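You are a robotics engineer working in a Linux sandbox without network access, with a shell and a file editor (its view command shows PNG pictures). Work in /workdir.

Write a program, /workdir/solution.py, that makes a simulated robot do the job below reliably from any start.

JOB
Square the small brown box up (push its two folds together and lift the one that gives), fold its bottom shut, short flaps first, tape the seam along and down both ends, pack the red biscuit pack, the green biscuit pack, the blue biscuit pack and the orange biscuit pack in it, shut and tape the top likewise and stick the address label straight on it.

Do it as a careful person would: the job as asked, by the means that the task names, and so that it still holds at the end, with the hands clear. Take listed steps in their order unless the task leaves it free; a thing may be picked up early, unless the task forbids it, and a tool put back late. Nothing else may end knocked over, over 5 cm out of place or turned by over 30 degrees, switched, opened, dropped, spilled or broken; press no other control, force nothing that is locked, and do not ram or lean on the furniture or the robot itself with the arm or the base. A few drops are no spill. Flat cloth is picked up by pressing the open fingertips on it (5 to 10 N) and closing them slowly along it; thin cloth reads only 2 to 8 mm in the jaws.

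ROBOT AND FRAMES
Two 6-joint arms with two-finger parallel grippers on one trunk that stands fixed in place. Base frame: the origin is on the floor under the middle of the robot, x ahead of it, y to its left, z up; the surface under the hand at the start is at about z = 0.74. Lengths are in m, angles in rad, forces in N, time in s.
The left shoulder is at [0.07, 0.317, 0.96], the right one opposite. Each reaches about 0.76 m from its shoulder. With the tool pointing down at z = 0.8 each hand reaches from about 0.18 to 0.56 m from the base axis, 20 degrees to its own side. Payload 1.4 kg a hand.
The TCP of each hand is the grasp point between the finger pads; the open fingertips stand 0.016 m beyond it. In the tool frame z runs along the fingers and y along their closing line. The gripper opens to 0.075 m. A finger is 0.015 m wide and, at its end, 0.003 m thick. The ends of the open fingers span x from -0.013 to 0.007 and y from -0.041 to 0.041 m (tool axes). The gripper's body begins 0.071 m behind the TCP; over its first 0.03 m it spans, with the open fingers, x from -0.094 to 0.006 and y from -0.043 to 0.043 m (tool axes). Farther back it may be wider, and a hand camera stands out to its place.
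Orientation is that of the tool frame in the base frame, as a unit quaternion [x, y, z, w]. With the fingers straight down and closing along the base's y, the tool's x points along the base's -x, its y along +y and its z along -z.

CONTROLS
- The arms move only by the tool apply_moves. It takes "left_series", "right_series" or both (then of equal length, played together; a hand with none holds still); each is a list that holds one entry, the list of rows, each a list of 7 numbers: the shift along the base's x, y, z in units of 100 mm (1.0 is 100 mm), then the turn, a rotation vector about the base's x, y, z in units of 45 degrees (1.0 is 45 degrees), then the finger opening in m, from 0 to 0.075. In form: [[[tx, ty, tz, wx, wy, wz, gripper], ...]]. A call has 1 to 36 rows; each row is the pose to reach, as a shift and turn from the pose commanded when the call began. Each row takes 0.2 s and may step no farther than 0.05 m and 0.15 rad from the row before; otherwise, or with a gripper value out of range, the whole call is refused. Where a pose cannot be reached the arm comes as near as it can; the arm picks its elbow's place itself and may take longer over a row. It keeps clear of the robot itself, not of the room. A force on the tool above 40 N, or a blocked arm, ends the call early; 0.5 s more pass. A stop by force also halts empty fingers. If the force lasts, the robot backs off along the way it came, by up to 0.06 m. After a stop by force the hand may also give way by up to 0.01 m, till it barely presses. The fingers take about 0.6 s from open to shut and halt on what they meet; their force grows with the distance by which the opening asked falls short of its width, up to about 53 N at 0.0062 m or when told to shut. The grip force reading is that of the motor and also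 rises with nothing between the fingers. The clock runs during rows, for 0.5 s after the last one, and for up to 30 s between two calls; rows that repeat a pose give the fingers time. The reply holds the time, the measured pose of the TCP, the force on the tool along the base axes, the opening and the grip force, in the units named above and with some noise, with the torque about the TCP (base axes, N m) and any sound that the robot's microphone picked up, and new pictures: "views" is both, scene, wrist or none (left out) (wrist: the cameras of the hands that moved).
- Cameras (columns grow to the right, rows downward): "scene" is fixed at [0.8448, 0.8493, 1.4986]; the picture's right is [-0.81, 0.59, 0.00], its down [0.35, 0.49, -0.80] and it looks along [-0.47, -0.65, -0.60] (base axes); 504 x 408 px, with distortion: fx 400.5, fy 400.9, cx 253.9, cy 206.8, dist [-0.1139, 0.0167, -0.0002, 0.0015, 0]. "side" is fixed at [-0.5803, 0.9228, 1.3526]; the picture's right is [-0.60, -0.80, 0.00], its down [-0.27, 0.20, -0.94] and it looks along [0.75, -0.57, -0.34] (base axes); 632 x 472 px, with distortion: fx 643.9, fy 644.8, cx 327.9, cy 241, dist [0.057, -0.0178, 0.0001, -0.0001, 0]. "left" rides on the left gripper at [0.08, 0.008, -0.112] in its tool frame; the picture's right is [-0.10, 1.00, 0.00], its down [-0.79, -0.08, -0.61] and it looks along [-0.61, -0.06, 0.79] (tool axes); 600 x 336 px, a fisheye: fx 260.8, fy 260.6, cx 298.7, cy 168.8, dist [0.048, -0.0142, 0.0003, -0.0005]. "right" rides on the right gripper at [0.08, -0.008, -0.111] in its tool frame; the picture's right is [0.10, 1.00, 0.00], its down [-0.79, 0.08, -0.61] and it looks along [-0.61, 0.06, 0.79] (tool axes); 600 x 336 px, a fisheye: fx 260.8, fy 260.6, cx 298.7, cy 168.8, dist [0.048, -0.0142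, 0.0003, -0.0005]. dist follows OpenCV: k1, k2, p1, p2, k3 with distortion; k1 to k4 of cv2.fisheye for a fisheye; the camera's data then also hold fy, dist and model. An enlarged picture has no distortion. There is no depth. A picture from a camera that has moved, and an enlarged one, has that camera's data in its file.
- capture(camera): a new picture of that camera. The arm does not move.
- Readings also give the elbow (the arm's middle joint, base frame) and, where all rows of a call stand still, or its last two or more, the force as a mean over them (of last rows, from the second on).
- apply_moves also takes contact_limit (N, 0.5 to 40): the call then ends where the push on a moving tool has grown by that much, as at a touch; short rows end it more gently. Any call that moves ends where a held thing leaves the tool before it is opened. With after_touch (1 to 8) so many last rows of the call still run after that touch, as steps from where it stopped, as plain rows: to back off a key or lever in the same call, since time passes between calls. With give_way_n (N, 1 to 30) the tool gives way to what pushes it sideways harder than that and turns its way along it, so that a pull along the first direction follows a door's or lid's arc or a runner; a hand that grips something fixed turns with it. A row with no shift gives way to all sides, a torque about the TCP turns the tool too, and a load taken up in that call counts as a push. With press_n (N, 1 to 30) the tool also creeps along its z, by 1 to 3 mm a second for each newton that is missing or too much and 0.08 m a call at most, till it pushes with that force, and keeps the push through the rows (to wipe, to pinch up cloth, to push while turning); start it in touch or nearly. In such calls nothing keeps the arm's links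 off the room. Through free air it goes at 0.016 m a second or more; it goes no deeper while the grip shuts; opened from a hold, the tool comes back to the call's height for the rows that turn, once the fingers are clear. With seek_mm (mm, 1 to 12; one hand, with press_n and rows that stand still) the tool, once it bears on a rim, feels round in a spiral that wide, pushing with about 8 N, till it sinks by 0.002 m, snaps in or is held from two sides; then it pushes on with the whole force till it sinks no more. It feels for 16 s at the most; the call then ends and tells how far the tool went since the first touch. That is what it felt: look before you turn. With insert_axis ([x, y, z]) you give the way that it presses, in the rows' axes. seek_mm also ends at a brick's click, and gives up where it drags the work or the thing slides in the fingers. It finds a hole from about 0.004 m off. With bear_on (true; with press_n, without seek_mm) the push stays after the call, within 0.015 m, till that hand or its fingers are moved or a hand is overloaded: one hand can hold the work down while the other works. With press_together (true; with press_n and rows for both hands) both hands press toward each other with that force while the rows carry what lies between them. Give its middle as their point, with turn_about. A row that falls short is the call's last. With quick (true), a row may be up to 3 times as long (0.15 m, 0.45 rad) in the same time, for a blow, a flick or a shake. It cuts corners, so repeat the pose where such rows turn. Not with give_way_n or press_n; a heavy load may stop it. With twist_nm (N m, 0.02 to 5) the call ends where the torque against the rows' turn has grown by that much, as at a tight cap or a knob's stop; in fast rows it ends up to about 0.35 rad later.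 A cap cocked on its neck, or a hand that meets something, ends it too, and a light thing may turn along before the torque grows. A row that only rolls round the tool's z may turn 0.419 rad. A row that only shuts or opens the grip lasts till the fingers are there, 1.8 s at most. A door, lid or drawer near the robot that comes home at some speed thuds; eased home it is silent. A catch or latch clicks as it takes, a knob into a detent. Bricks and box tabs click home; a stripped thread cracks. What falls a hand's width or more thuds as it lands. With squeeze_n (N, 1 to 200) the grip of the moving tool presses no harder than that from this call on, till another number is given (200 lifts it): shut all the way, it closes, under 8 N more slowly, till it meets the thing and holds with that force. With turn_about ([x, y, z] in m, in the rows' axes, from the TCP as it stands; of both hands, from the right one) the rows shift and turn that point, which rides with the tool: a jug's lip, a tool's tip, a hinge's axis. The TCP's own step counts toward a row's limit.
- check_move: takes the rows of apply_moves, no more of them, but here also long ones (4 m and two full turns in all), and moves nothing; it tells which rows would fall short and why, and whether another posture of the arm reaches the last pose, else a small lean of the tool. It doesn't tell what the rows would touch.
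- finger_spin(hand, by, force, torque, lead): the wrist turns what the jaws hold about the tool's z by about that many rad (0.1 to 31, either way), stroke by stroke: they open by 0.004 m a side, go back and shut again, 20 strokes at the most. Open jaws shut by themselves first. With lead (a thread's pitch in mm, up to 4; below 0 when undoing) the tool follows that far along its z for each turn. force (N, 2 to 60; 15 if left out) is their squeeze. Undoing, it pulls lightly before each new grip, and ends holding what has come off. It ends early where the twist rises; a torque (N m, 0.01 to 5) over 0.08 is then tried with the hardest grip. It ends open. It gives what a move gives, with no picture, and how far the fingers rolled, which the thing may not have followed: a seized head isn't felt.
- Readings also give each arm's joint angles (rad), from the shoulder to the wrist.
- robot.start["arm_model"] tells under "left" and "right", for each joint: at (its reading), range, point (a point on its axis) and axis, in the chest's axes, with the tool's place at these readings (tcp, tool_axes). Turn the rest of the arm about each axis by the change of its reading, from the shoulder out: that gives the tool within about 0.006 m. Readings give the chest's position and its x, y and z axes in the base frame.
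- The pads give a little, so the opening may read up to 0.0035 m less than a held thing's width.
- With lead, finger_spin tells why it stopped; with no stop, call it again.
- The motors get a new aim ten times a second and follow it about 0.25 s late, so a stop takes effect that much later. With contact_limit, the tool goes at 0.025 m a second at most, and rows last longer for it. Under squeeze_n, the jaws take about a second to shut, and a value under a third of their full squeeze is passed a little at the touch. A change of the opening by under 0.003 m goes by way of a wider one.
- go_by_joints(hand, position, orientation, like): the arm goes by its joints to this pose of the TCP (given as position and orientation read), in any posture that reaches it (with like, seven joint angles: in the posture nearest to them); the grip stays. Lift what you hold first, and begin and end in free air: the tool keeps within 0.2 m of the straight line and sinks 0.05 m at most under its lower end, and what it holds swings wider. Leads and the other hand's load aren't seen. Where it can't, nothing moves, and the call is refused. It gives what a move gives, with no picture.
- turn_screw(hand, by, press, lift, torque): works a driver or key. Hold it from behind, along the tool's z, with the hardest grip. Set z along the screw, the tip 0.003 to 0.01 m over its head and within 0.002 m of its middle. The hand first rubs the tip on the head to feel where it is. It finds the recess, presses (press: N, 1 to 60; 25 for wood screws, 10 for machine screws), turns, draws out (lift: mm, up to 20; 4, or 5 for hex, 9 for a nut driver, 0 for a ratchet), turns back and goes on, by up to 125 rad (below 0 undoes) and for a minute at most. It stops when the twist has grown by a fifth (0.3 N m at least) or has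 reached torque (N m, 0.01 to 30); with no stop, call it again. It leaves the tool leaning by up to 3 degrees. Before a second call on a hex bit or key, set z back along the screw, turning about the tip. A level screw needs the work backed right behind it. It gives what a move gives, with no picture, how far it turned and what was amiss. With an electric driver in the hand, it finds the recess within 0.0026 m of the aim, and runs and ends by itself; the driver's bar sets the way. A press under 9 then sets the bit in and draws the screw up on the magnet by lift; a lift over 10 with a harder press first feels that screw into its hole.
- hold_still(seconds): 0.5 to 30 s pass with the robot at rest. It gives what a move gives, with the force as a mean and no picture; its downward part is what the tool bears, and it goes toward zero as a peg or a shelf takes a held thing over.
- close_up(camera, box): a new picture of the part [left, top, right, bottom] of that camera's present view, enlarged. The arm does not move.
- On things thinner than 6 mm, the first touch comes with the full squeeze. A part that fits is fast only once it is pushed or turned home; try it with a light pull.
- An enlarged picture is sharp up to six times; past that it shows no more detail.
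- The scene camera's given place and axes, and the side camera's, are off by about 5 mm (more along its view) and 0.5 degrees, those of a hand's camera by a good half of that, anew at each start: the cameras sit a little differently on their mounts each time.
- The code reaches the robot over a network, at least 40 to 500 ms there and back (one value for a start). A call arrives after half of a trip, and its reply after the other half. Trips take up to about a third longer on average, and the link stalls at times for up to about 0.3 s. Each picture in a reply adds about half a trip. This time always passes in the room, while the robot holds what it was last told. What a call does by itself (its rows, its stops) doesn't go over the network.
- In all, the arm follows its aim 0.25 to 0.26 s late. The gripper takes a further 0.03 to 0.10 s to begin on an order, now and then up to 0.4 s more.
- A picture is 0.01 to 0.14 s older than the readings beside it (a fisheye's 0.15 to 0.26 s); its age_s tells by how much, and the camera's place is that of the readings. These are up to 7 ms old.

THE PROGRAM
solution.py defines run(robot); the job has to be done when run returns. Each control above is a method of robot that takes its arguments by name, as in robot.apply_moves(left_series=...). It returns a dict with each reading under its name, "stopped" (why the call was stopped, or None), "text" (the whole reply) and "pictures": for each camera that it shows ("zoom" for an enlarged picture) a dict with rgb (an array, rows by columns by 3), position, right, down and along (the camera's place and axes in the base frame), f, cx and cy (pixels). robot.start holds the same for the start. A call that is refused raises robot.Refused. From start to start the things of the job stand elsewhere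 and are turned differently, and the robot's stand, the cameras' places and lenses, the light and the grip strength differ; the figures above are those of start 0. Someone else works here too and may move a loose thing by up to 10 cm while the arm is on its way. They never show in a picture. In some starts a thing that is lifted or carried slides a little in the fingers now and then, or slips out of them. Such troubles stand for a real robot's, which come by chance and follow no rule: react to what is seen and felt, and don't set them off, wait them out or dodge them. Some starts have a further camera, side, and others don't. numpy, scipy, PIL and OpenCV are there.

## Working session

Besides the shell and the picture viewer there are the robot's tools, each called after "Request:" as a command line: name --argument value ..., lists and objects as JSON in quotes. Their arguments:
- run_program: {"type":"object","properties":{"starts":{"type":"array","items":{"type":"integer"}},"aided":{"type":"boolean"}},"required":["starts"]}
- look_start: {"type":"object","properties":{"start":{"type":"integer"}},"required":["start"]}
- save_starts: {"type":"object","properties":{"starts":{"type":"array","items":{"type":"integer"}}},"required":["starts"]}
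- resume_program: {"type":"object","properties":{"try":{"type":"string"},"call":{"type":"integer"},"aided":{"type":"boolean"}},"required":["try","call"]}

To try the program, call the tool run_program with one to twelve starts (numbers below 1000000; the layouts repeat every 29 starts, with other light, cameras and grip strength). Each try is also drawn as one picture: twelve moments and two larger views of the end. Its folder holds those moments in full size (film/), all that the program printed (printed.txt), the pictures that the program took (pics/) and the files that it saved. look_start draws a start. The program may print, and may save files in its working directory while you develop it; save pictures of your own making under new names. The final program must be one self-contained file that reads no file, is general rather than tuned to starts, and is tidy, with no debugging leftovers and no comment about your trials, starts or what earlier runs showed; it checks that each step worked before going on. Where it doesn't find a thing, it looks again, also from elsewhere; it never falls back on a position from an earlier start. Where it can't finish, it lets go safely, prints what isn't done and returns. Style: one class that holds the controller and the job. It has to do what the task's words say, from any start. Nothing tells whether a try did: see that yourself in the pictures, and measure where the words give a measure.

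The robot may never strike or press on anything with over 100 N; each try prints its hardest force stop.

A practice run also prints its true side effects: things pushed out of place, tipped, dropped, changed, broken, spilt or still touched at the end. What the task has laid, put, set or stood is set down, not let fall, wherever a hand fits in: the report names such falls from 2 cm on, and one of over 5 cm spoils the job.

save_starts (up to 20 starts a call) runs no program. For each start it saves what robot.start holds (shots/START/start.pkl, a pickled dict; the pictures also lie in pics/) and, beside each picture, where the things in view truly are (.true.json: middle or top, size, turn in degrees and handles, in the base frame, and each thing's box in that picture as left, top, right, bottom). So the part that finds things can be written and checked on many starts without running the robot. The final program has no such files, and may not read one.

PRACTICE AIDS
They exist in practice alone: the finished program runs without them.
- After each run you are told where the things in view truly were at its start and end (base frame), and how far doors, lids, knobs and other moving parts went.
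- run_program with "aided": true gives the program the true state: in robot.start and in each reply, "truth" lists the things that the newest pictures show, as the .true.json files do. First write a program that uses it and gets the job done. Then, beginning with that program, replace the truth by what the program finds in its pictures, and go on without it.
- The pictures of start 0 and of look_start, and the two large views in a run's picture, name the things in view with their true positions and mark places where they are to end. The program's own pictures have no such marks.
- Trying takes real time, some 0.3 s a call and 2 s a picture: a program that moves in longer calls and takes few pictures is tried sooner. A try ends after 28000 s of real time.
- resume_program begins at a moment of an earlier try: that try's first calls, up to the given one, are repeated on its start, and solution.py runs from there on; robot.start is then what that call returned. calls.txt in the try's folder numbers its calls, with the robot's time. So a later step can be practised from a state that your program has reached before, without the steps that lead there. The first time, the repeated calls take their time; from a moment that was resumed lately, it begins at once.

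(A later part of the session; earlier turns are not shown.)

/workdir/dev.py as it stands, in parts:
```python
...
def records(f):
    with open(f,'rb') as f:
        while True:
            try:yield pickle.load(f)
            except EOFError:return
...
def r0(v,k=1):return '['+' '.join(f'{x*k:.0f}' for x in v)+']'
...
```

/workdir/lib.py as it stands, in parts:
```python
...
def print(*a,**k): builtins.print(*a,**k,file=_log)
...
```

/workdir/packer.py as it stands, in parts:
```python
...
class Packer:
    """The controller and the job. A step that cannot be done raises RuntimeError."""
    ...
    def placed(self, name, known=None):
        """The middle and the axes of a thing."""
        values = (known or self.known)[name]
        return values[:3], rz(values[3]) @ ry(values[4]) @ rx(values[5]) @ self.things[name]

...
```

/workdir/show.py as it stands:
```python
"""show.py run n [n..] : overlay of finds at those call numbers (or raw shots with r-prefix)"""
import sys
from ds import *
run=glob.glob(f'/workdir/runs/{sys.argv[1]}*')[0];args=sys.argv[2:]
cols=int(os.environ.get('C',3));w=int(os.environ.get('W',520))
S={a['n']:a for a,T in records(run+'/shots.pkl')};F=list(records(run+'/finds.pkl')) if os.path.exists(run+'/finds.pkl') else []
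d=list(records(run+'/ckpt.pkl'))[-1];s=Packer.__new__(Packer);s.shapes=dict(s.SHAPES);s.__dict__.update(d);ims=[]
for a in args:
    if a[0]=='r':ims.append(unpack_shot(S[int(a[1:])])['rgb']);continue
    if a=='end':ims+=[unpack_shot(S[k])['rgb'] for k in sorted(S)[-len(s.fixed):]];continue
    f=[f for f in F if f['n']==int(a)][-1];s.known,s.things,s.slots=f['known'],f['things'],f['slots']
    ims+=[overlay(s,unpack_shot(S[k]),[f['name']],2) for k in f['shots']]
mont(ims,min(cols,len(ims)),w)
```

```bash
cd /workdir && W=560 C=3 python3 show.py 073_start43 r397 r400 r412 r422 r464 r478 r491 r494 r501; cat mv.py; python3 mv.py 073_start43 | tail -20
```

```text
"""mv.py run : when did loose things move (by the truth beside the pictures)"""
import sys
from ds import *
for d in sorted(glob.glob(f'/workdir/runs/{sys.argv[1]}*')):
    last={};o=[];st=[(c['n'],c.get('stage',0)) for c in records(d+'/ckpt.pkl')]
    for a,T in records(d+'/shots.pkl'):
        g=([s for n,s in st if n<a['n']] or [0])[-1]
        for n,t in T.items():
            if 'flap' in n or 'wall' in n or 'inside' in n or 'centre' not in t or 'box' in n and len(sys.argv)<3 or 'gun' in n and len(sys.argv)<3:continue
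            c=np.r_[t['centre'],t.get('yaw',0)]
            if n in last:
                e=c-last[n][1]
                if (norm(e[:3])>.003 or abs(wrap(e[3]))>2) and c[2]<.8 and last[n][1][2]<.8 and not('biscuit' in n and c[1]<.15):o.append(f'{g}:[{last[n][0]}-{a["n"]}] {n.replace(" biscuit pack","")} {r0(e[:3],1e3)} {wrap(e[3]):.0f}°')
            last[n]=(a['n'],c)
    print(d.split('/')[-1],'; '.join(o))
073_start43 8:[363-373] red [-93 102 -8] -2°; 9:[394-397] red [43 90 0] 3°; 10:[443-454] blue [-93 97 -8] 60°; 11:[475-478] red [62 5 0] 47°; 11:[481-491] orange [-145 -44 0] 1°; 12:[542-548] red [-3 25 0] 10°; 12:[542-548] green [8 40 0] 10°; 12:[542-548] blue [4 20 0] 10°
```

View /workdir/pics/a.png

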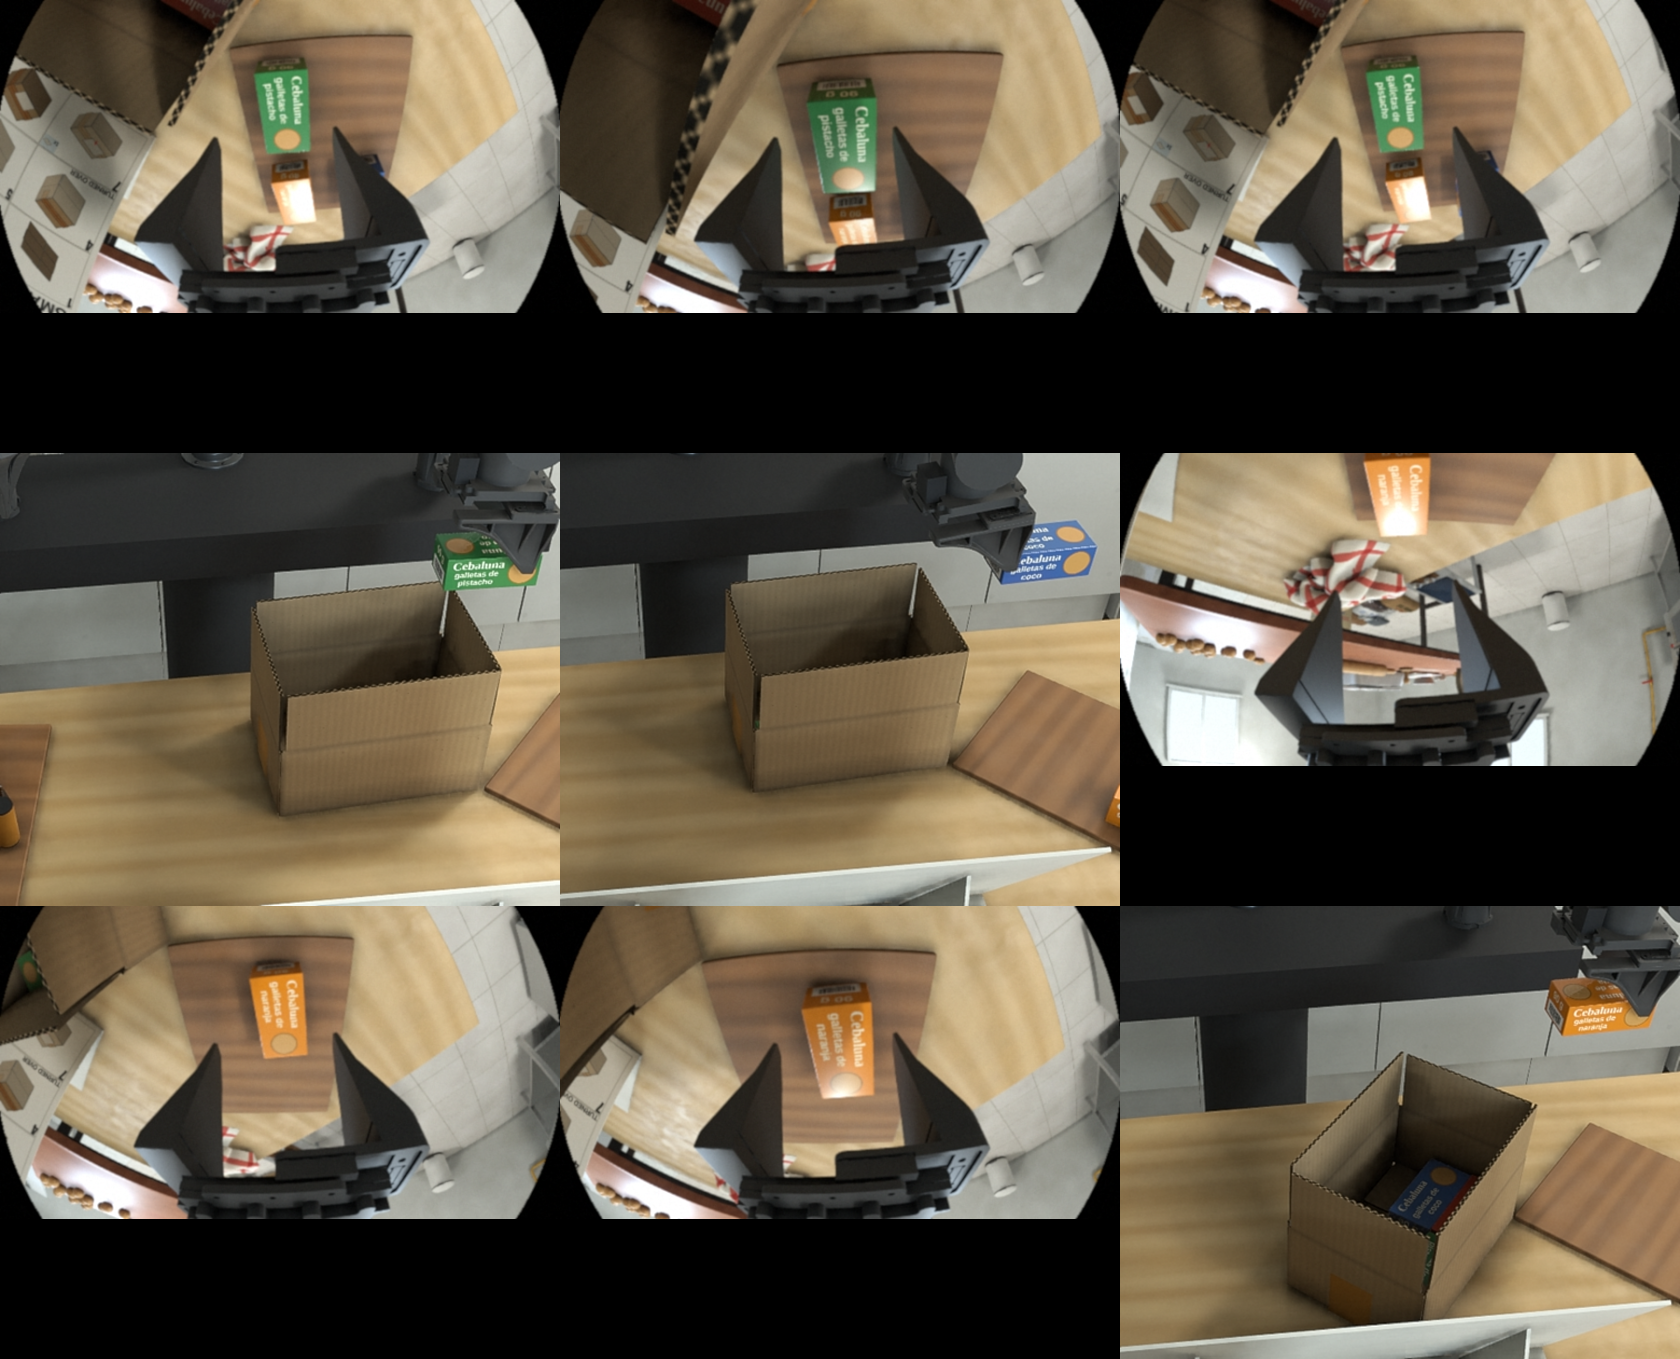

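```bash
cd /workdir && cat clr.py | head -40; cat mock.py | head -70
```

```text
from ds import *
run=glob.glob('/workdir/runs/071_start60')[0]
d=[d for d in records(run+'/ckpt.pkl') if d['n']<=245][-1]
s=Packer.__new__(Packer);s.shapes=dict(s.SHAPES);s.__dict__.update(d);L,R=s.left,s.right
R.lever=R.grasp[1].T@(s.ROLLER-R.grasp[0])
def cq(arm,p,axes,force):
    q=s.inverse(arm,*s.easy(arm,p,axes,0.02))[0]
    t=s.torques(arm,q,force,arm.lever)
    if arm.load:t+=s.torques(arm,q,arm.load[0]*UP,arm.load[1])
    return q,q+t/s.STIFFNESS
def gap(a,b):
    D=norm(a[:,None,:3]-b[None,:,:3])-a[:,3:]-b[:,3]
    i,j=np.unravel_index(D.argmin(),D.shape);return D.min(),i-len(a),j-len(b)
def gun_balls(place,steep):
    F=rz(heading(-s.frame[:,1]))@ry(steep)@rx(90)
    pts=s.outline([(np.array(p[0]),np.eye(3),p[1]) for p in s.SHAPES['gun']])[0]
    return np.c_[place+(pts-s.ROLLER)@F.T,np.zeros(len(pts))]
def stroke(x,y,yaw,z=0.912,lean=40,ax=(-90,17),at=(0.058,0),verbose=False):
    s.rim=np.array([x,y,z]);s.frame=rz(yaw);away,seam=s.frame[:,0],s.frame[:,1]
    p,axes=by_tip(s.frame@ry(lean)@aim(*ax),s.rim+at[0]*away+at[1]*seam+0.002*UP)
    ql,qlc=cq(L,p,axes,-14*UP);ml=s.inverse(L,p,axes)[1]
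    out=[];mr=9
    for t,h,steep,f in [(.04,.016,85,(0,-8)),(.07,.016,80,(0,-6.5)),(.1,.016,75,(0,-6.5)),(.13,.016,64,(0,-6.5)),(.145,.016,58,(0,-6.5)),(.16,.016,53,(0,-6.5)),(.19,.016,42,(0,-6.5)),(.218,.016,37,(0,-6.5)),(.25,.02,37,(0,0)),(.24,-.038,37,(-6,0)),(.24,-.04,63,(-5,0)),(.28,-.038,63,(0,0))]:
        place=s.rim+s.frame@[0,t-.1135,h];p,axes=s.gun_upright(place,steep,heading(-seam))
        q,qc=cq(R,p,axes,f[0]*seam+f[1]*UP);mr=min(mr,s.inverse(R,p,axes)[1])
        c=gap(s.body(L,qlc,0),s.body(R,qc,.022));a=gap(s.body(L,ql,0),s.body(R,q,.022));g=gap(s.body(L,ql,0),gun_balls(place,steep))
        out.append((c[0],a[0],g[0]))
        if verbose:print(t,steep,r0([c[0],a[0],g[0]],1e3),c[1:],g[1])
    return np.min(out,0),ml,mr
if __name__=='__main__':
    stroke(.412,.075,54,verbose=True)
    for z in(.912,.838):
      for x,y in((.44,-.05),(.44,.02),(.44,.06),(.41,.02),(.41,.07),(.47,.02)):
        print(z,x,y,' '.join(f'{yaw}:{r0(o[0],1e3)}{o[1]:.2f},{o[2]:.2f}' for yaw in(52,56,60,64,68,72) for o in [stroke(x,y,yaw,z)]))
"""dry run: perfect tracking, stubbed vision, clearance checks. usage: mock.py start..."""
import sys,os,shutil
from ds import *
os.makedirs('/tmp/mock',exist_ok=True);os.chdir('/tmp/mock')
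class Rob(FakeRobot):
    class Refused(Exception):pass
def sdf(P,solid):
    m,A,size=solid;_,Nn,D=Packer.prism(size);return ((P[:,:3]-m)@A@Nn.T-D).max(1)-P[:,3]
class Mock(Packer):
    def __init__(s,n):
        s.T=full_truth(n);s.t=0;s.warn={};s.held=None;s.q={};s.calls=0;s.pics=0
        s.K=truth_known(s.T);super().__init__(Rob(n))
    def joints(s,a):return s.q.get(a.name,super().joints(a))
    def width(s,a):
        f=[f.name for f in traceback.extract_stack()]
        return .05 if 'pack' in f else .022 if any('gun' in x or x=='tape_seam' for x in f) else .0004 if 'take_label' in f else .003
    def call(s,control,**k):
        s.calls+=1;s.t+=.7
        for a in s.arms:
            ser=k.get(a.name+'_series')
            if ser:n=len(ser[0]);assert 1<=n<=36
        if control=='apply_moves':s.t+=.2*n
        s.reply=dict(s.reply,stopped=None,text='rip');s.heard.append('rip');return s.reply
    def sync(s,a,p,R):
        q0=s.joints(a);super().sync(a,p,R);q=s.inverse(a,p,R)[0]
        for x in np.linspace(q0,q,8):s.q[a.name]=x;s.check(a,.075)
    def command(s,a,p,R,g,F):
        E=s.easy(a,p,R,.02);ln=norm(turn_of(E[1]@R.T));s.q[a.name],m=s.inverse(a,*E)
        if ln>3:s.note(a,'lean',-ln/1000)
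        e=norm(s.forward(a,s.q[a.name],s.known)[0]-p)
        if m<0.01:s.note(a,'margin j%d'%(np.argmin(np.minimum(s.q[a.name]-s.LOW,s.HIGH-s.q[a.name]))+1),m)
        if e>.003:s.note(a,'reach',-e)
        s.check(a,g);return super().command(a,p,R,g,F)
    def note(s,a,what,v):
        st=[f for f in traceback.extract_stack() if f.filename.endswith('packer.py') and f.name not in('move','go','both','swing','<lambda>','<listcomp>','sync')]
        key=(s.stage,f'{st[-1].name}:{st[-1].lineno}',a.name[0],what);s.warn[key]=min(v,s.warn.get(key,9))
    def check(s,a,g):
        B=s.body(a,s.joints(a),g);o=s.arms[a.side>0];O=s.body(o,s.joints(o),o.aim[2])
        d=(norm(B[:,None,:3]-O[None,:,:3])-B[:,None,3]-O[None,:,3]).min()
        if d<.012:s.note(a,'arms',d)
        d=(B[:,1]-B[:,3]).min()-(s.K['tape board'][1]-.25)
        if d<.03:s.note(a,'wall',d)
        d=(B[:,2]-B[:,3])[B[:,0]>.24].min(initial=9)-.74
        if d<-.012:s.note(a,'table',d)
        d=np.maximum(np.maximum(.61+.4*(B[:,2]-.74)-B[:,0],abs(B[:,1]-.1)-.27)-B[:,3],B[:,2]-B[:,3]-1.005).min()
        if d<0:s.note(a,'leaflet',d)
        H=B[:-30];d=(np.maximum(H[:,0]-.13,H[:,2]-.89)-H[:,3]).min()
        if d<0:s.note(a,'slab',d)
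        tips=norm(B[:,:3]-s.pose(a)[0])<.06
        for n in s.things:
            if 'board' in n or n=='label':continue
            if n==s.held and a.load:
                P=s.outline([(s.carried(a)[0]+s.carried(a)[1]@np.array(p[0]),s.carried(a)[1],p[1]) for p in s.SHAPES[n]])[0];P=np.c_[P,0*P[:,0]]
                for m in s.things:
                    if m!=n and m!='label':
                        d=min(sdf(P,x).min() for x in s.solids(m,s.known))
                        if d<(.004 if 'board' not in m else -.004):s.note(a,f'held {n}/{m}',d)
                d=(norm(P[:,None,:3]-O[None,:,:3])-O[None,:,3]).min()
                if d<.01:s.note(a,f'held {n}/arm',d)
                if P[:,1].min()<s.K['tape board'][1]-.23:s.note(a,f'held {n}/wall',P[:,1].min()-s.K['tape board'][1]+.25)
                continue
            if n==s.held or n=='box' and (s.name in s.BOXBUSY or 'fold_longs' in [f.name for f in traceback.extract_stack()]):continue
            d=min(sdf(B[~tips] if n=='box' or n in s.name or n in s.PACKS and s.name=='pack' or n=='feeder' and s.name=='label' else B,x).min() for x in s.solids(n,s.known))
            if d<.004:s.note(a,n,d)
    BOXBUSY='slide square stand_up fold_shorts fold_longs turn_box lay_down set_upright'
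    def grasped(s,a,n,*k):s.held=n;super().grasped(a,n,*k)
    def let_go(s,a,o):
        m,f=s.carried(a);s.expect(s.held,m,0,f);s.held=None;super().let_go(a,o)
    def shots(s,c,*a,**k):s.t+=1+.5*len(c);s.pics+=len(c);return []
    def fit(s,*a):return .9
```

```bash
cd /workdir && sed -n '/== 14 /,$p' runs/073_start62/log.txt | cut -c1-250; grep -n "take_label\|<lambda>\|come_to" runs/073_start62/moves.txt | tail -24 | cut -c1-170
```

```text
== 14 put the tape gun back call 539 t=968
  [543] find gun sr 0.60 2s at [398 -344 777] ypr [84 0 0] | err [7.5 -7.3 -0.1] c [100.2 25.5 0.3]
  [550] find gun rs 0.74 0s at [406 -201 814] ypr [-1 -1 -1] | err [5.7 -2.7 1.5] c [88.0 19.7 -1.9]
  [557] find gun sr 0.67 2s at [397 -203 777] ypr [3 -0 -0] | err [3.4 -6.4 0.5] c [91.1 23.2 -0.5]
== 15 turn the box for the label call 557 t=995
  [565] find box slr 0.77 2s at [432 52 790] ypr [85 -0 0] rack 0 up [89 89 89 89] | err [5 -3 0] yaw 0.4 th 90 Bb=90 Bt=90 Ft=90 Lt=90 Rt=90
== 16 stick the label on call 565 t=1007
  [570] find feeder r 0.91 0s at [537 -345 823] ypr [-1 -0 -0] | err [3.2 -4.8 -0.1] yaw -0.1 tilt 0
  [572] TEXT ['stopped in row 3 (right hand): the force on the tool passed its limit at 40 N (the readings are from after the stop); the commanded pose is now the measured one']
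RETRY [572] stopped in row 3 (right hand): the force on the tool passed its limit  label:1604 take_label:1569 go:307 move:83
  [583] find label slr 0.00 (best 0.55) 1s at [430 24 841] ypr [175 0 0] | err [144.2 267.7 -92.9] yaw 51.5 tilt 90
  [588] find feeder r 0.00 (best 0.53) 1s at [537 -345 823] ypr [-1 -0 -0] | err [127.2 57.2 75.9] yaw -52.1 tilt 180
  [592] find feeder rss 0.00 (best 0.53) 2s at [537 -345 823] ypr [-1 -0 -0] | err [127.2 57.2 75.9] yaw -52.1 tilt 180
  [603] find feeder sslr 0.57 12s at [542 -344 823] ypr [-1 -0 -0] | err [131.7 57.7 75.9] yaw -52.2 tilt 180
  [606] find feeder r 0.00 (best 0.52) 1s at [542 -344 823] ypr [-1 -0 -0] | err [131.7 57.7 75.9] yaw -52.2 tilt 180
  [610] find feeder rss 0.00 (best 0.50) 2s at [542 -344 823] ypr [-1 -0 -0] | err [131.7 57.7 75.9] yaw -52.2 tilt 180
  [621] find feeder sslr 0.57 10s at [542 -344 823] ypr [-1 -0 0] | err [131.6 57.9 75.9] yaw -52.1 tilt 180
  [624] find feeder r 0.00 (best 0.51) 1s at [542 -344 823] ypr [-1 -0 0] | err [131.6 57.9 75.9] yaw -52.1 tilt 180
  [628] find feeder rss 0.00 (best 0.55) 2s at [542 -344 823] ypr [-1 -0 0] | err [131.6 57.9 75.9] yaw -52.1 tilt 180
  [639] find feeder sslr 0.59 10s at [542 -344 823] ypr [-1 -0 0] | err [131.7 57.8 75.9] yaw -52.2 tilt 180
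  [642] find feeder r 0.00 (best 0.55) 1s at [542 -344 823] ypr [-1 -0 0] | err [131.7 57.8 75.9] yaw -52.2 tilt 180
  [646] find feeder rss 0.56 2s at [542 -345 823] ypr [-1 -0 0] | err [131.6 57.2 75.8] yaw -52.1 tilt 180
  [655] find box sl 0.77 1s at [432 52 790] ypr [85 -0 0] rack 0 up [89 89 89 89] | err [5 -3 0] yaw 0.3 th 90 Bb=90 Bt=90 Ft=90 Lb=90 Lt=90 Rt=90
  [663] find label slr 0.00 (best 0.54) 1s at [430 24 841] ypr [175 0 0] | err [19.8 425.7 94.1] yaw -55.6 tilt 180
RETRY [663] the label is not on the box label:1607
  [674] find label slr 0.00 (best 0.52) 1s at [430 24 841] ypr [175 0 0] | err [19.8 425.7 94.1] yaw -55.6 tilt 180
  [679] find feeder r 0.00 (best 0.55) 1s at [542 -345 823] ypr [-1 -0 0] | err [131.6 57.2 75.8] yaw -52.1 tilt 180
  [683] find feeder rss 0.59 2s at [542 -345 823] ypr [-1 -0 0] | err [131.7 57.0 75.6] yaw -52.1 tilt 180
  [692] find box sl 0.80 0s at [432 51 790] ypr [85 -0 0] rack 1 up [88 89 89 89] | err [5 -3 0] yaw -0.3 th 90 Bb=90 Bt=90 Ft=90 Lb=90 Lt=90 Rt=90
  [700] find label slr 0.00 (best 0.55) 1s at [430 23 841] ypr [175 0 0] | err [19.9 425.2 94.1] yaw -56.3 tilt 180
RETRY [700] the label is not on the box label:1607
  [711] find label slr 0.00 (best 0.53) 1s at [430 23 841] ypr [175 0 0] | err [19.9 425.2 94.1] yaw -56.3 tilt 180
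  [716] find feeder r 0.00 (best 0.54) 1s at [542 -345 823] ypr [-1 -0 0] | err [131.7 57.0 75.6] yaw -52.1 tilt 180
  [720] find feeder rss 0.56 1s at [542 -345 823] ypr [-1 -0 0] | err [131.6 57.0 75.6] yaw -52.1 tilt 180
  [729] find box sl 0.80 0s at [432 51 790] ypr [84 -0 0] rack 1 up [88 89 89 89] | err [5 -3 0] yaw -0.6 th 90 Bb=90 Bt=90 Ft=90 Lb=90 Lt=90 Rt=90
  [737] find label slr 0.00 (best 0.54) 1s at [430 23 841] ypr [174 0 0] | err [19.5 425.3 94.0] yaw -56.6 tilt 180
RETRY [737] the label is not on the box label:1607
FAILED RuntimeError('giving up after four tries') ['attempt:1654']
315:[604] come_to:695 R [453 -338 833] e[3 3 -1] 1° w34 F[-2 2 5]
320:[622] come_to:695 R [452 -339 832] e[1 1 -2] 1° w34 F[-2 2 3]
325:[640] come_to:695 R [452 -338 832] e[1 2 -2] 1° w34 F[-2 2 4]
326:[647] take_label:1568 R [482 -339 827] e[2 2 -3] 1° w34 F[-3 1 1]
327:[648] take_label:1569 R [481 -339 824] e[1 2 -5] 1° w0 F[-3 -0 3]
328:[649] take_label:1570 R [488 -339 846] e[4 2 1] 1° w0 F[1 -0 -5]
329:[650] take_label:1574 R [497 -339 921] e[1 3 2] 1° w0 F[-1 2 -5]
330:[651] take_label:1575 R [491 -343 974] e[-3 -1 -2] 1° w0 F[6 1 -1]
340:[675] take_label:1565 L [308 418 998] e[-2 -2 -2] 2° w0 F[-4 -4 -4]
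341:[676] take_label:1566 R [436 -342 893] e[-4 -0 -6] 1° w34 F[-0 3 5]
342:[677] come_to:695 R [451 -342 832] e[0 -1 -2] 1° w34 F[-2 1 4]
343:[684] take_label:1568 R [482 -339 830] e[1 3 1] 1° w34 F[-4 1 5]
344:[685] take_label:1569 R [483 -339 828] e[2 3 -1] 1° w0 F[-3 0 4]
345:[686] take_label:1570 R [486 -340 843] e[2 2 -1] 1° w0 F[-2 2 -6]
346:[687] take_label:1574 R [498 -340 922] e[2 3 2] 1° w0 F[0 1 -4]
347:[688] take_label:1575 R [490 -343 973] e[-4 -0 -3] 1° w0 F[5 0 -2]
357:[712] take_label:1565 L [308 421 999] e[-2 1 -1] 2° w0 F[-4 -4 -4]
358:[713] take_label:1566 R [432 -343 885] e[-8 -2 -14] 4° w34 F[0 2 4]
359:[714] come_to:695 R [450 -343 832] e[-0 -2 -2] 1° w34 F[-1 0 3]
360:[721] take_label:1568 R [482 -339 829] e[1 3 0] 1° w34 F[-4 1 4]
361:[722] take_label:1569 R [483 -340 829] e[2 2 -0] 1° w0 F[-3 0 4]
362:[723] take_label:1570 R [486 -340 845] e[2 2 1] 1° w0 F[-0 1 -6]
363:[724] take_label:1574 R [497 -340 922] e[2 3 3] 1° w0 F[-1 1 -5]
364:[725] take_label:1575 R [491 -343 972] e[-3 -0 -3] 1° w0 F[5 1 -2]
```

```bash
cd /workdir && awk -F'[][]' '$2>=566 && $2<=580' runs/073_start62/moves.txt | cut -c1-160; for r in runs/073_start* runs/071_start* runs/069_start*; do echo -n "$r "; grep -A2 "take_label:15[0-9]* R.* w34" $r/moves.txt | tail -3 | sed 's/.*take_label:[0-9]* R//' | tr '\n' '|' | cut -c1-170; grep "find feeder r " $r/log.txt | head -1| sed 's/.*err//'; done; grep -i "hardest\|force stop" runs/073_start62/printed.txt; W=900 C=2 python3 show.py 073_start62 570 588
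```

```text
[566] take_label:1565 L [309 420 1000] e[-1 0 0] 0° w0 F[-0 -1 -5]
[567] take_label:1566 R [434 -341 892] e[-5 -1 -7] 2° w34 F[4 2 -3]
[568] come_to:695 R [450 -341 834] e[0 -1 -0] 1° w34 F[-2 0 6]
[571] take_label:1568 R [476 -340 827] e[-1 2 -2] 1° w34 F[-4 1 2]
[572] take_label:1569 R [486 -340 842] e[0 0 0] 0° w0 F[2 -1 2]
[574] stand_back:776 L [303 432 1029] e[2 2 -1] 1° w0 F[5 2 4]
[575] stand_back:776 R [457 -341 969] e[-1 -1 9] 2° w0 F[-1 -0 -4]
[576] stand_back:778 L [276 263 1001] e[-4 3 1] 2° w0 F[2 1 4]
[578] stand_back:778 R [282 -261 1000] e[2 -1 -0] 2° w0 F[-1 -2 -4]
runs/073_start18  [452 -335 829] e[3 3 -0] 1° w34 F[-3 2 3]| [458 -336 840] e[10 1 10] 3° w0 F[-4 1 5]| [458 -336 849] e[7 1 5] 1° w0 F[0 2 -6]|
 [9.6 -3.9 -0.1] yaw 0.4 tilt 0
runs/073_start41  [512 -481 830] e[-1 -1 1] 1° w34 F[-5 -0 5]| [519 -484 842] e[7 -4 12] 3° w0 F[-6 2 4]| [518 -483 847] e[3 -3 3] 1° w0 F[-1 -1 -5]|
 [4.8 4.0 -0.1] yaw 0.1 tilt 0
runs/073_start42  [421 -485 828] e[1 -2 -1] 1° w34 F[-4 0 4]| [428 -488 841] e[8 -5 12] 3° w0 F[-6 2 4]| [430 -487 851] e[7 -4 7] 1° w0 F[-1 0 -5]|
 [12.0 0.7 -0.2] yaw 1.2 tilt 0
runs/073_start43 runs/073_start44  [451 -385 829] e[2 -2 0] 1° w34 F[-4 -1 5]| [457 -387 840] e[8 -4 11] 3° w0 F[-4 -1 6]| [456 -386 848] e[4 -3 4] 1° w0 F[-1 -1 -6]|
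 [-9.0 1.1 -0.2] yaw -0.3 tilt 0
runs/073_start45  [-8.6 4.4 -0.0] yaw -0.5 tilt 0
runs/073_start46  [536 -488 831] e[1 -2 2] 1° w34 F[-5 1 3]| [543 -490 842] e[8 -4 12] 3° w0 F[-4 -0 4]| [541 -489 847] e[3 -2 3] 1° w0 F[0 -2 -5]|
 [3.8 -2.7 -0.0] yaw 1.0 tilt 0
runs/073_start47 runs/073_start60  [489 -380 830] e[4 1 0] 1° w34 F[-5 2 3]| [495 -382 840] e[10 -1 11] 3° w0 F[-4 2 4]| [493 -382 847] e[5 -0 2] 1° w0 F[2 -0 -4]|
 [-3.4 0.4 -0.1] yaw 0.9 tilt 0
runs/073_start62  [482 -339 829] e[1 3 0] 1° w34 F[-4 1 4]| [483 -340 829] e[2 2 -0] 1° w0 F[-3 0 4]| [486 -340 845] e[2 2 1] 1° w0 F[-0 1 -6]|
 [3.2 -4.8 -0.1] yaw -0.1 tilt 0
runs/073_start64 runs/073_start65  [444 -374 826] e[1 -1 -4] 1° w34 F[-2 -2 2]| [447 -374 830] e[4 -1 0] 1° w5 F[-5 -1 4]| [451 -375 848] e[5 -2 4] 1° w0 F[-1 -1 -6]|
 [8.2 5.5 0.1] yaw 0.3 tilt 0
runs/071_start12  [502 -480 829] e[-0 -0 -1] 1° w34 F[-6 2 4]| [510 -484 841] e[8 -4 12] 3° w0 F[-3 1 4]| [507 -483 844] e[2 -3 0] 1° w0 F[1 -1 -6]|
 [-4.8 4.3 -0.3] yaw 0.5 tilt 0
runs/071_start13 runs/071_start14  [494 -483 829] e[-1 -2 -0] 1° w34 F[-5 0 4]| [502 -486 842] e[6 -5 13] 3° w0 F[-5 0 5]| [500 -484 847] e[2 -3 3] 1° w0 F[-0 -1 -4]|
 [3.1 -1.4 -0.1] yaw 0.7 tilt 0
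runs/071_start15  [-6.0 -8.6 -0.1] yaw -0.4 tilt 0
runs/071_start16  [437 -492 828] e[0 -3 -1] 1° w34 F[-4 2 3]| [445 -495 842] e[8 -6 12] 3° w0 F[-5 1 3]| [443 -493 847] e[3 -4 3] 1° w0 F[0 -2 -5]|
 [2.9 -2.8 -0.1] yaw -0.1 tilt 0
runs/071_start17  [534 -488 830] e[0 -2 1] 1° w34 F[-5 0 3]| [541 -489 842] e[7 -3 12] 3° w0 F[-5 1 3]| [538 -488 846] e[2 -2 2] 1° w0 F[0 -0 -5]|
 [2.3 -2.8 0.0] yaw 0.2 tilt 0
runs/071_start18 runs/071_start60 runs/071_start62 runs/071_start63  [483 -436 828] e[0 -2 -1] 1° w34 F[-5 -0 3]| [491 -438 840] e[8 -4 11] 3° w0 F[-6 2 2]| [489 -437 847] e[3 -3 3] 1° w0 F[0 0 -6]|
 [-6.4 0.0 -0.1] yaw 0.4 tilt 0
runs/071_start65 runs/071_start67  [494 -539 828] e[-0 -2 -1] 1° w34 F[-4 3 3]| [501 -542 840] e[7 -5 11] 2° w0 F[-5 1 5]| [498 -540 845] e[1 -3 1] 0° w0 F[-1 0 -4]|
 [4.2 -4.3 -0.3] yaw 0.6 tilt 0
runs/069_start29  [423 -445 828] e[1 -4 -1] 1° w34 F[-3 0 4]| [429 -446 839] e[7 -5 10] 3° w0 F[-4 0 3]| [426 -444 847] e[3 -3 3] 1° w0 F[3 -2 -6]|
 [-11.6 -4.2 -0.2] yaw 0.7 tilt 0
runs/069_start30  [434 -484 826] e[-0 -1 -3] 1° w34 F[-4 1 4]| [442 -487 840] e[7 -5 11] 3° w0 F[-5 1 5]| [438 -486 847] e[4 -3 3] 1° w0 F[1 -0 -5]|
 [-4.5 0.5 -0.1] yaw 0.2 tilt 0
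runs/069_start31  [492 -388 829] e[1 1 0] 0° w34 F[-4 2 4]| [499 -389 840] e[8 -0 11] 3° w0 F[-5 1 4]| [493 -389 846] e[2 0 2] 1° w0 F[4 -0 -5]|
 [2.1 -7.8 -0.3] yaw 0.4 tilt 0
runs/069_start32 runs/069_start33  [471 -343 829] e[2 3 -0] 1° w34 F[-3 1 4]| [477 -343 841] e[9 2 12] 3° w0 F[-5 1 5]| [471 -344 845] e[3 2 1] 1° w0 F[3 2 -6]|
 [-4.5 -8.7 -0.1] yaw -0.3 tilt 0
runs/069_start34  [483 -434 828] e[0 -1 -1] 1° w34 F[-4 0 3]| [490 -435 841] e[7 -3 12] 3° w0 F[-5 1 3]| [485 -434 846] e[1 -1 2] 1° w0 F[4 -2 -5]|
 [-5.7 2.2 -0.3] yaw 0.8 tilt 0
runs/069_start35  [466 -385 827] e[1 -2 -1] 1° w34 F[-3 -2 4]| [473 -386 840] e[8 -4 12] 3° w0 F[-6 -1 2]| [465 -385 844] e[-0 -2 1] 1° w0 F[3 -0 -6]|
 [-9.3 3.5 -0.5] yaw 0.7 tilt 0
runs/069_start36  [418 -387 828] e[2 0 -1] 1° w34 F[-2 -1 1]| [424 -388 840] e[9 -1 11] 3° w0 F[-4 1 3]| [416 -387 847] e[1 0 2] 1° w0 F[3 -1 -7]|
 [-19.6 -9.7 0.3] yaw -0.5 tilt 0
runs/069_start37  [459 -441 828] e[0 -1 -2] 1° w34 F[-3 0 4]| [465 -442 841] e[6 -3 12] 3° w0 F[-6 -0 4]| [459 -440 844] e[0 -1 0] 1° w0 F[5 -1 -6]|
 [-2.7 -8.7 -0.1] yaw -0.2 tilt 0
runs/069_start38  [497 -527 828] e[-0 0 -1] 1° w34 F[-5 2 2]| [505 -531 842] e[7 -4 13] 3° w0 F[-6 2 4]| [501 -529 846] e[4 -2 1] 1° w0 F[3 -1 -5]|
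 [6.5 5.1 -0.0] yaw 1.1 tilt 0
runs/069_start39  [436 -443 829] e[0 -2 -1] 1° w34 F[-3 0 4]| [444 -445 841] e[8 -4 12] 3° w0 F[-5 1 5]| [437 -443 845] e[1 -1 1] 1° w0 F[7 -4 -6]|
 [-5.8 -7.5 -0.1] yaw 0.6 tilt 0
runs/069_start40  [-4.2 3.0 -0.2] yaw 0.9 tilt 0
```

View /workdir/pics/a.png

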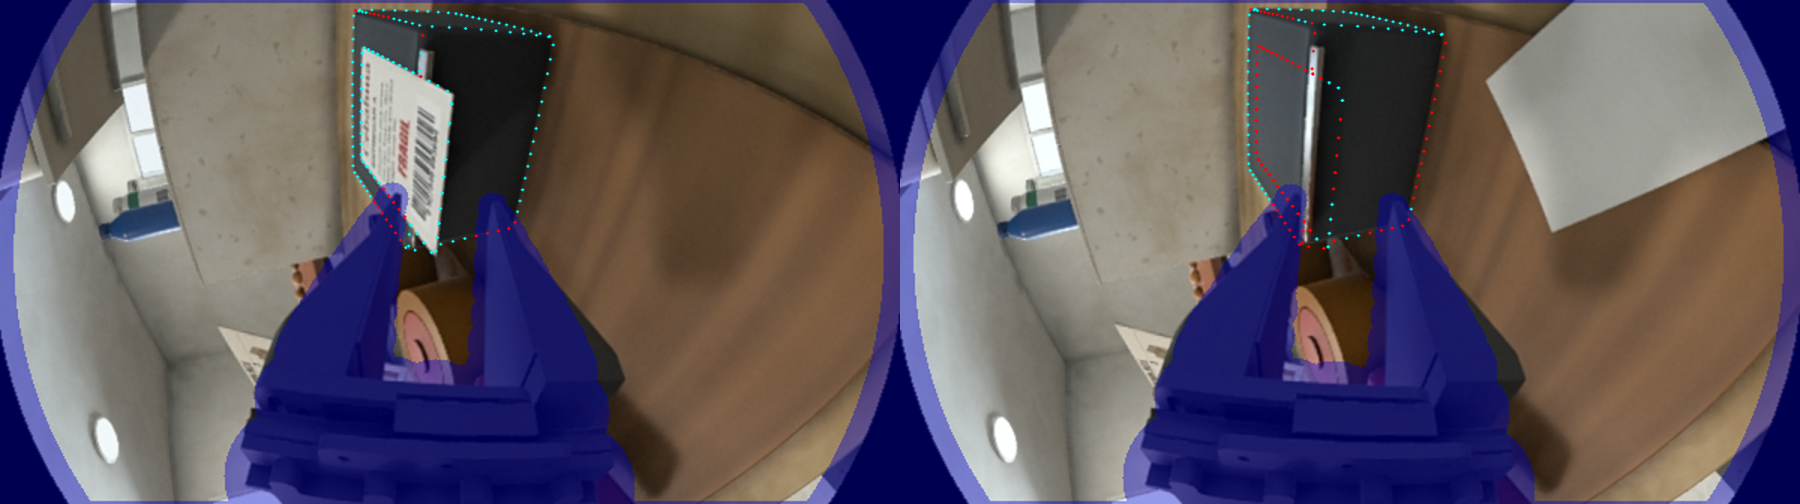

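```bash
cd /workdir && sed -n '/== 9 /,$p' runs/073_start64/log.txt | cut -c1-230 | head -50; awk -F'[][]' '$2>=360 && $2<=400' runs/073_start64/moves.txt | cut -c1-160
```

```text
== 9 pack the green pack call 356 t=574
  [359] find green l 0.87 0s at [457 567 768] ypr [27 0 -0] | err [8.4 3.4 1.3] yaw -0.5 tilt 0
  [362] find green l 0.80 0s at [458 567 766] ypr [27 -0 -0] | err [9.1 2.8 -0.6] yaw -0.0 tilt 0
  [366] TEXT ['stopped in row 5 (left hand): the held thing left the tool; the commanded pose is now the measured one']
RETRY [366] stopped in row 5 (left hand): the held thing left the tool; the comman pack:1526 go:307 move:83 move:303
  [379] find green sslr 0.00 (best 0.49) 3s at [462 568 764] ypr [0 0 0] | err [26.7 -30.3 -33.0] yaw 39.0 tilt 90
  [379] find green sslr 0.00 (best 0.49) 2s at [462 568 770] ypr [0 0 0] | err [26.7 -30.3 -27.0] yaw 39.0 tilt 90
  [379] find green sslr 0.00 (best 0.56) 2s at [462 568 789] ypr [0 0 0] | err [26.7 -30.3 -8.0] yaw 39.0 tilt 90
  [385] find green sslr 0.00 (best 0.55) 3s at [462 568 764] ypr [0 0 0] | err [26.7 -30.3 -33.0] yaw 39.0 tilt 90
  [385] find green sslr 0.00 (best 0.50) 2s at [462 568 770] ypr [0 0 0] | err [26.7 -30.3 -27.0] yaw 39.0 tilt 90
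  [385] find green sslr 0.55 2s at [432 614 800] ypr [66 -0 -7] | err [-2.8 15.8 3.0] yaw -74.5 tilt 90
  [388] find green l 0.00 (best 0.49) 0s at [432 614 800] ypr [66 -0 -7] | err [-2.8 15.8 3.0] yaw -74.5 tilt 90
  [392] find green lss 0.57 1s at [441 610 794] ypr [67 -0 -6] | err [5.8 12.1 -2.8] yaw -74.4 tilt 90
  [395] find green l 0.55 0s at [470 599 793] ypr [74 -0 -7] | err [34.8 1.5 -3.6] yaw -66.5 tilt 90
  [398] find green l 0.00 (best 0.56) 0s at [470 599 793] ypr [74 -0 -7] | err [34.8 1.5 -3.6] yaw -66.5 tilt 90
  [402] find green lss 0.55 1s at [457 603 793] ypr [67 -0 -6] | err [22.1 5.2 -4.4] yaw -74.2 tilt 90
  [410] find box sr 0.85 0s at [399 29 790] ypr [-0 -0 -0] rack 1 up [2 2 0 -1] | err [5 4 0] yaw -0.3 th 89 Bt=1 Ft=1 Lb=90 Lt=2 Rt=0
  [412] find green l 0.00 (best 0.38) 0s at [402 238 967] ypr [0 0 0] | err [7.3 -7.7 -7.9] yaw 3.6 tilt 94
  [416] find green lss 0.00 (best 0.33) 1s at [402 238 967] ypr [0 0 0] | err [7.3 -7.7 -7.9] yaw 3.6 tilt 94
  [424] find green sl 0.00 (best 0.48) 0s at [434 -23 766] ypr [-0 0 0] | err [-4.3 -9.8 -30.0] yaw -1.3 tilt 90
  [430] find green sslr 0.63 3s at [463 -31 764] ypr [33 1 2] | err [25.1 -18.1 -32.2] yaw 32.4 tilt 90
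  [430] find green sslr 0.66 2s at [459 -33 771] ypr [33 -1 3] | err [21.0 -20.3 -25.5] yaw 32.5 tilt 90
  [430] find green sslr 0.00 (best 0.51) 2s at [434 -23 789] ypr [0 0 0] | err [-4.3 -9.8 -7.0] yaw -1.0 tilt 90
RETRY [430] the green pack does not lie in the box pack:1547
  [440] find green l 0.00 (best 0.44) 0s at [459 -33 771] ypr [33 -1 3] | err [21.0 -20.3 -25.5] yaw 32.5 tilt 90
  [444] find green lss 0.60 1s at [456 -36 772] ypr [32 0 2] | err [17.7 -22.9 -24.2] yaw 31.0 tilt 90
  [447] find green l 0.00 (best 0.59) 0s at [456 -36 772] ypr [32 0 2] | err [17.7 -22.9 -24.2] yaw 31.0 tilt 90
  [451] find green lss 0.00 (best 0.51) 1s at [456 -36 772] ypr [32 0 2] | err [17.7 -22.9 -24.2] yaw 31.0 tilt 90
  [462] find green sslr 0.00 (best 0.55) 3s at [456 -36 772] ypr [32 0 2] | err [17.7 -22.9 -24.2] yaw 31.0 tilt 90
RETRY [462] cannot find the green pack:1522 grab_pack:1452 come_to:106 come_to:697
  [472] find green l 0.00 (best 0.36) 0s at [456 -36 772] ypr [32 0 2] | err [17.7 -22.9 -24.2] yaw 31.0 tilt 90
  [476] find green lss 0.00 (best 0.43) 1s at [456 -36 772] ypr [32 0 2] | err [17.7 -22.9 -24.2] yaw 31.0 tilt 90
  [487] find green sslr 0.00 (best 0.54) 3s at [456 -36 772] ypr [32 0 2] | err [17.7 -22.9 -24.2] yaw 31.0 tilt 90
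RETRY [487] cannot find the green pack:1522 grab_pack:1452 come_to:106 come_to:697
FAILED RuntimeError('giving up after four tries') ['attempt:1654']
[360] above:1449 L [437 602 835] e[-3 -1 -1] 1° w72 F[-0 1 3]
[363] close_on:740 L [440 602 783] e[-0 0 -1] 1° w72 F[-1 1 3]
[364] close_on:742 L [440 602 781] e[-1 0 -3] 1° w49 F[0 1 4]
[365] grab_pack:1457 L [442 602 860] e[2 0 -4] 1° w49 F[-0 -1 -4]
[366] pack:1526 L [442 601 981] e[0 0 0] 0° w25 F[0 0 1]
[368] stand_back:776 L [441 603 1007] e[2 2 -4] 1° w0 F[6 4 3]
[369] stand_back:776 R [261 -268 1027] e[-3 1 2] 1° w0 F[-1 3 -4]
[370] stand_back:778 L [280 263 1000] e[0 3 0] 1° w0 F[2 1 4]
[372] stand_back:778 R [280 -259 997] e[-0 1 -3] 1° w0 F[0 -2 3]
[374] seek_pack:1503 L [447 567 969] e[-3 -1 -1] 1° w73 F[-9 -6 -4]
[380] seek_pack:1503 L [395 39 965] e[-4 -1 -5] 1° w73 F[-6 5 -3]
[386] above:1449 L [392 632 925] e[-2 2 2] 0° w73 F[-8 -9 -3]
[393] above:1449 L [401 625 858] e[-2 -1 -0] 0° w73 F[-1 1 3]
[396] above:1449 L [428 608 859] e[-3 -2 2] 1° w73 F[-10 -8 -2]
```

```bash
cd /workdir && python3 mv.py 073_start45; python3 - <<'E'
from ds import *
for r in ['073_start45','071_start16']:
    d=[d for d in records(f'runs/{r}/ckpt.pkl')][1];print(r,d['corridor'],d['spot'],d['known']['pack board'],d['known']['tape board'])
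    s=Packer.__new__(Packer);s.shapes=dict(s.SHAPES);s.__dict__.update(d)
    for b in('pack board','tape board'):
        m,F=s.placed(b);z=s.shapes[b][0][1];print([r0((m+F@[a*z[0]/2,c*z[1]/2,0])[:2],1e3) for a in(-1,1) for c in(-1,1)])
E
awk -F'[][]' '$2>=50 && $2<=80' runs/073_start45/moves.txt | cut -c1-150; W=600 python3 show.py 073_start45 49 67 145
```

```text
073_start45 1:[58-65] blue [3 1 0] 1°; 1:[100-107] red [3 -1 0] 3°; 1:[100-107] green [5 -5 0] 3°; 1:[100-107] blue [10 2 0] 3°; 1:[100-107] orange [11 -2 0] 3°; 1:[379-387] red [3 12 0] 0°; 1:[379-387] green [2 12 0] 0°; 1:[379-387] blue [2 12 0] 0°; 1:[379-387] orange [2 11 0] 0°; 8:[43-613] pack board [16 13 0] 5°
073_start45 (np.float64(-0.24939995255108516), np.float64(0.1689176337160148)) [ 0.43  -0.031  0.   ] [ 0.492  0.333  0.744 18.448  0.112 -0.036] [ 0.451 -0.403  0.744  1.304  0.085  0.12 ]
['[442 169]', '[353 435]', '[631 232]', '[543 498]']
['[284 -557]', '[277 -257]', '[624 -549]', '[617 -249]']
071_start16 (np.float64(-0.2537058113525389), np.float64(0.16475124964363053)) [ 0.43  -0.035  0.   ] [ 0.492  0.329  0.744 18.696  0.096 -0.046] [ 0.452 -0.409  0.744  1.698  0.049  0.074]
['[443 165]', '[353 430]', '[632 229]', '[542 494]']
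['[287 -564]', '[278 -264]', '[627 -554]', '[618 -254]']
[50] drag:865 L [445 125 800] e[-5 2 -7] 1° w0 F[8 -1 -2] R [523 -44 804] e[-5 -1 -3] 14° w0 F[8 3 -1] m-0.08
[51] drag:866 L [447 123 771] e[-3 -1 11] 1° w0 F[0 2 10] R [527 -43 773] e[-1 1 14] 14° w0 F[5 -0 8] m-0.08
[52] drag:867 L [389 41 772] e[-5 -2 13] 2° w0 F[-7 7 5] R [324 -122 767] e[8 2 8] 2° w0 F[6 -1 4]
[53] drag:868 L [392 36 821] e[-2 -7 3] 2° w0 F[-1 1 -3] R [320 -120 820] e[4 4 2] 1° w0 F[-0 -1 -3]
[54] come_to:695 L [326 76 849] e[1 3 -2] 1° w0 F[5 -3 -0] R [325 -152 853] e[0 2 2] 1° w0 F[-6 -1 -0]
[59] drag:865 L [330 49 805] e[-2 4 -3] 1° w0 F[2 1 2] R [400 -123 810] e[1 3 3] 1° w0 F[-6 -3 1]
[60] drag:866 L [330 48 768] e[-2 3 9] 1° w0 F[0 3 12] R [395 -126 770] e[-4 0 10] 1° w0 F[1 -0 8]
[61] drag:867 L [391 62 771] e[2 0 11] 1° w0 F[-10 5 5] R [336 -108 769] e[14 1 10] 3° w0 F[7 -2 5]
[62] drag:868 L [392 62 817] e[3 -1 -0] 1° w0 F[-0 0 -2] R [326 -106 820] e[4 3 2] 1° w0 F[-1 0 -3]
[63] come_to:695 L [327 91 848] e[2 0 -3] 0° w0 F[4 -4 -0] R [324 -139 852] e[-1 -2 1] 1° w0 F[-3 -1 -2]
[68] come_to:695 L [337 82 852] e[2 -0 -0] 1° w0 F[-4 4 0] R [335 -146 851] e[0 -0 -0] 0° w0 F[-6 -1 -1]
[73] drag:865 L [354 60 807] e[-0 -0 -0] 0° w0 F[-6 4 -0] R [377 -120 809] e[2 2 2] 1° w0 F[-6 -3 1]
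[74] drag:866 L [350 64 769] e[-4 3 9] 1° w0 F[0 1 10] R [369 -123 769] e[-6 -0 10] 1° w0 F[-1 -2 9]
[75] drag:867 L [358 69 769] e[-7 1 9] 2° w0 F[-11 2 8] R [356 -116 769] e[11 -1 10] 3° w0 F[8 -3 6]
[76] drag:868 L [369 65 819] e[4 -3 1] 2° w0 F[-0 -0 -2] R [348 -113 820] e[4 2 2] 1° w0 F[-2 1 -2]
[77] come_to:695 L [325 90 849] e[0 -0 -3] 0° w0 F[4 -3 -1] R [322 -138 851] e[-3 -1 -0] 1° w0 F[5 2 0]
```

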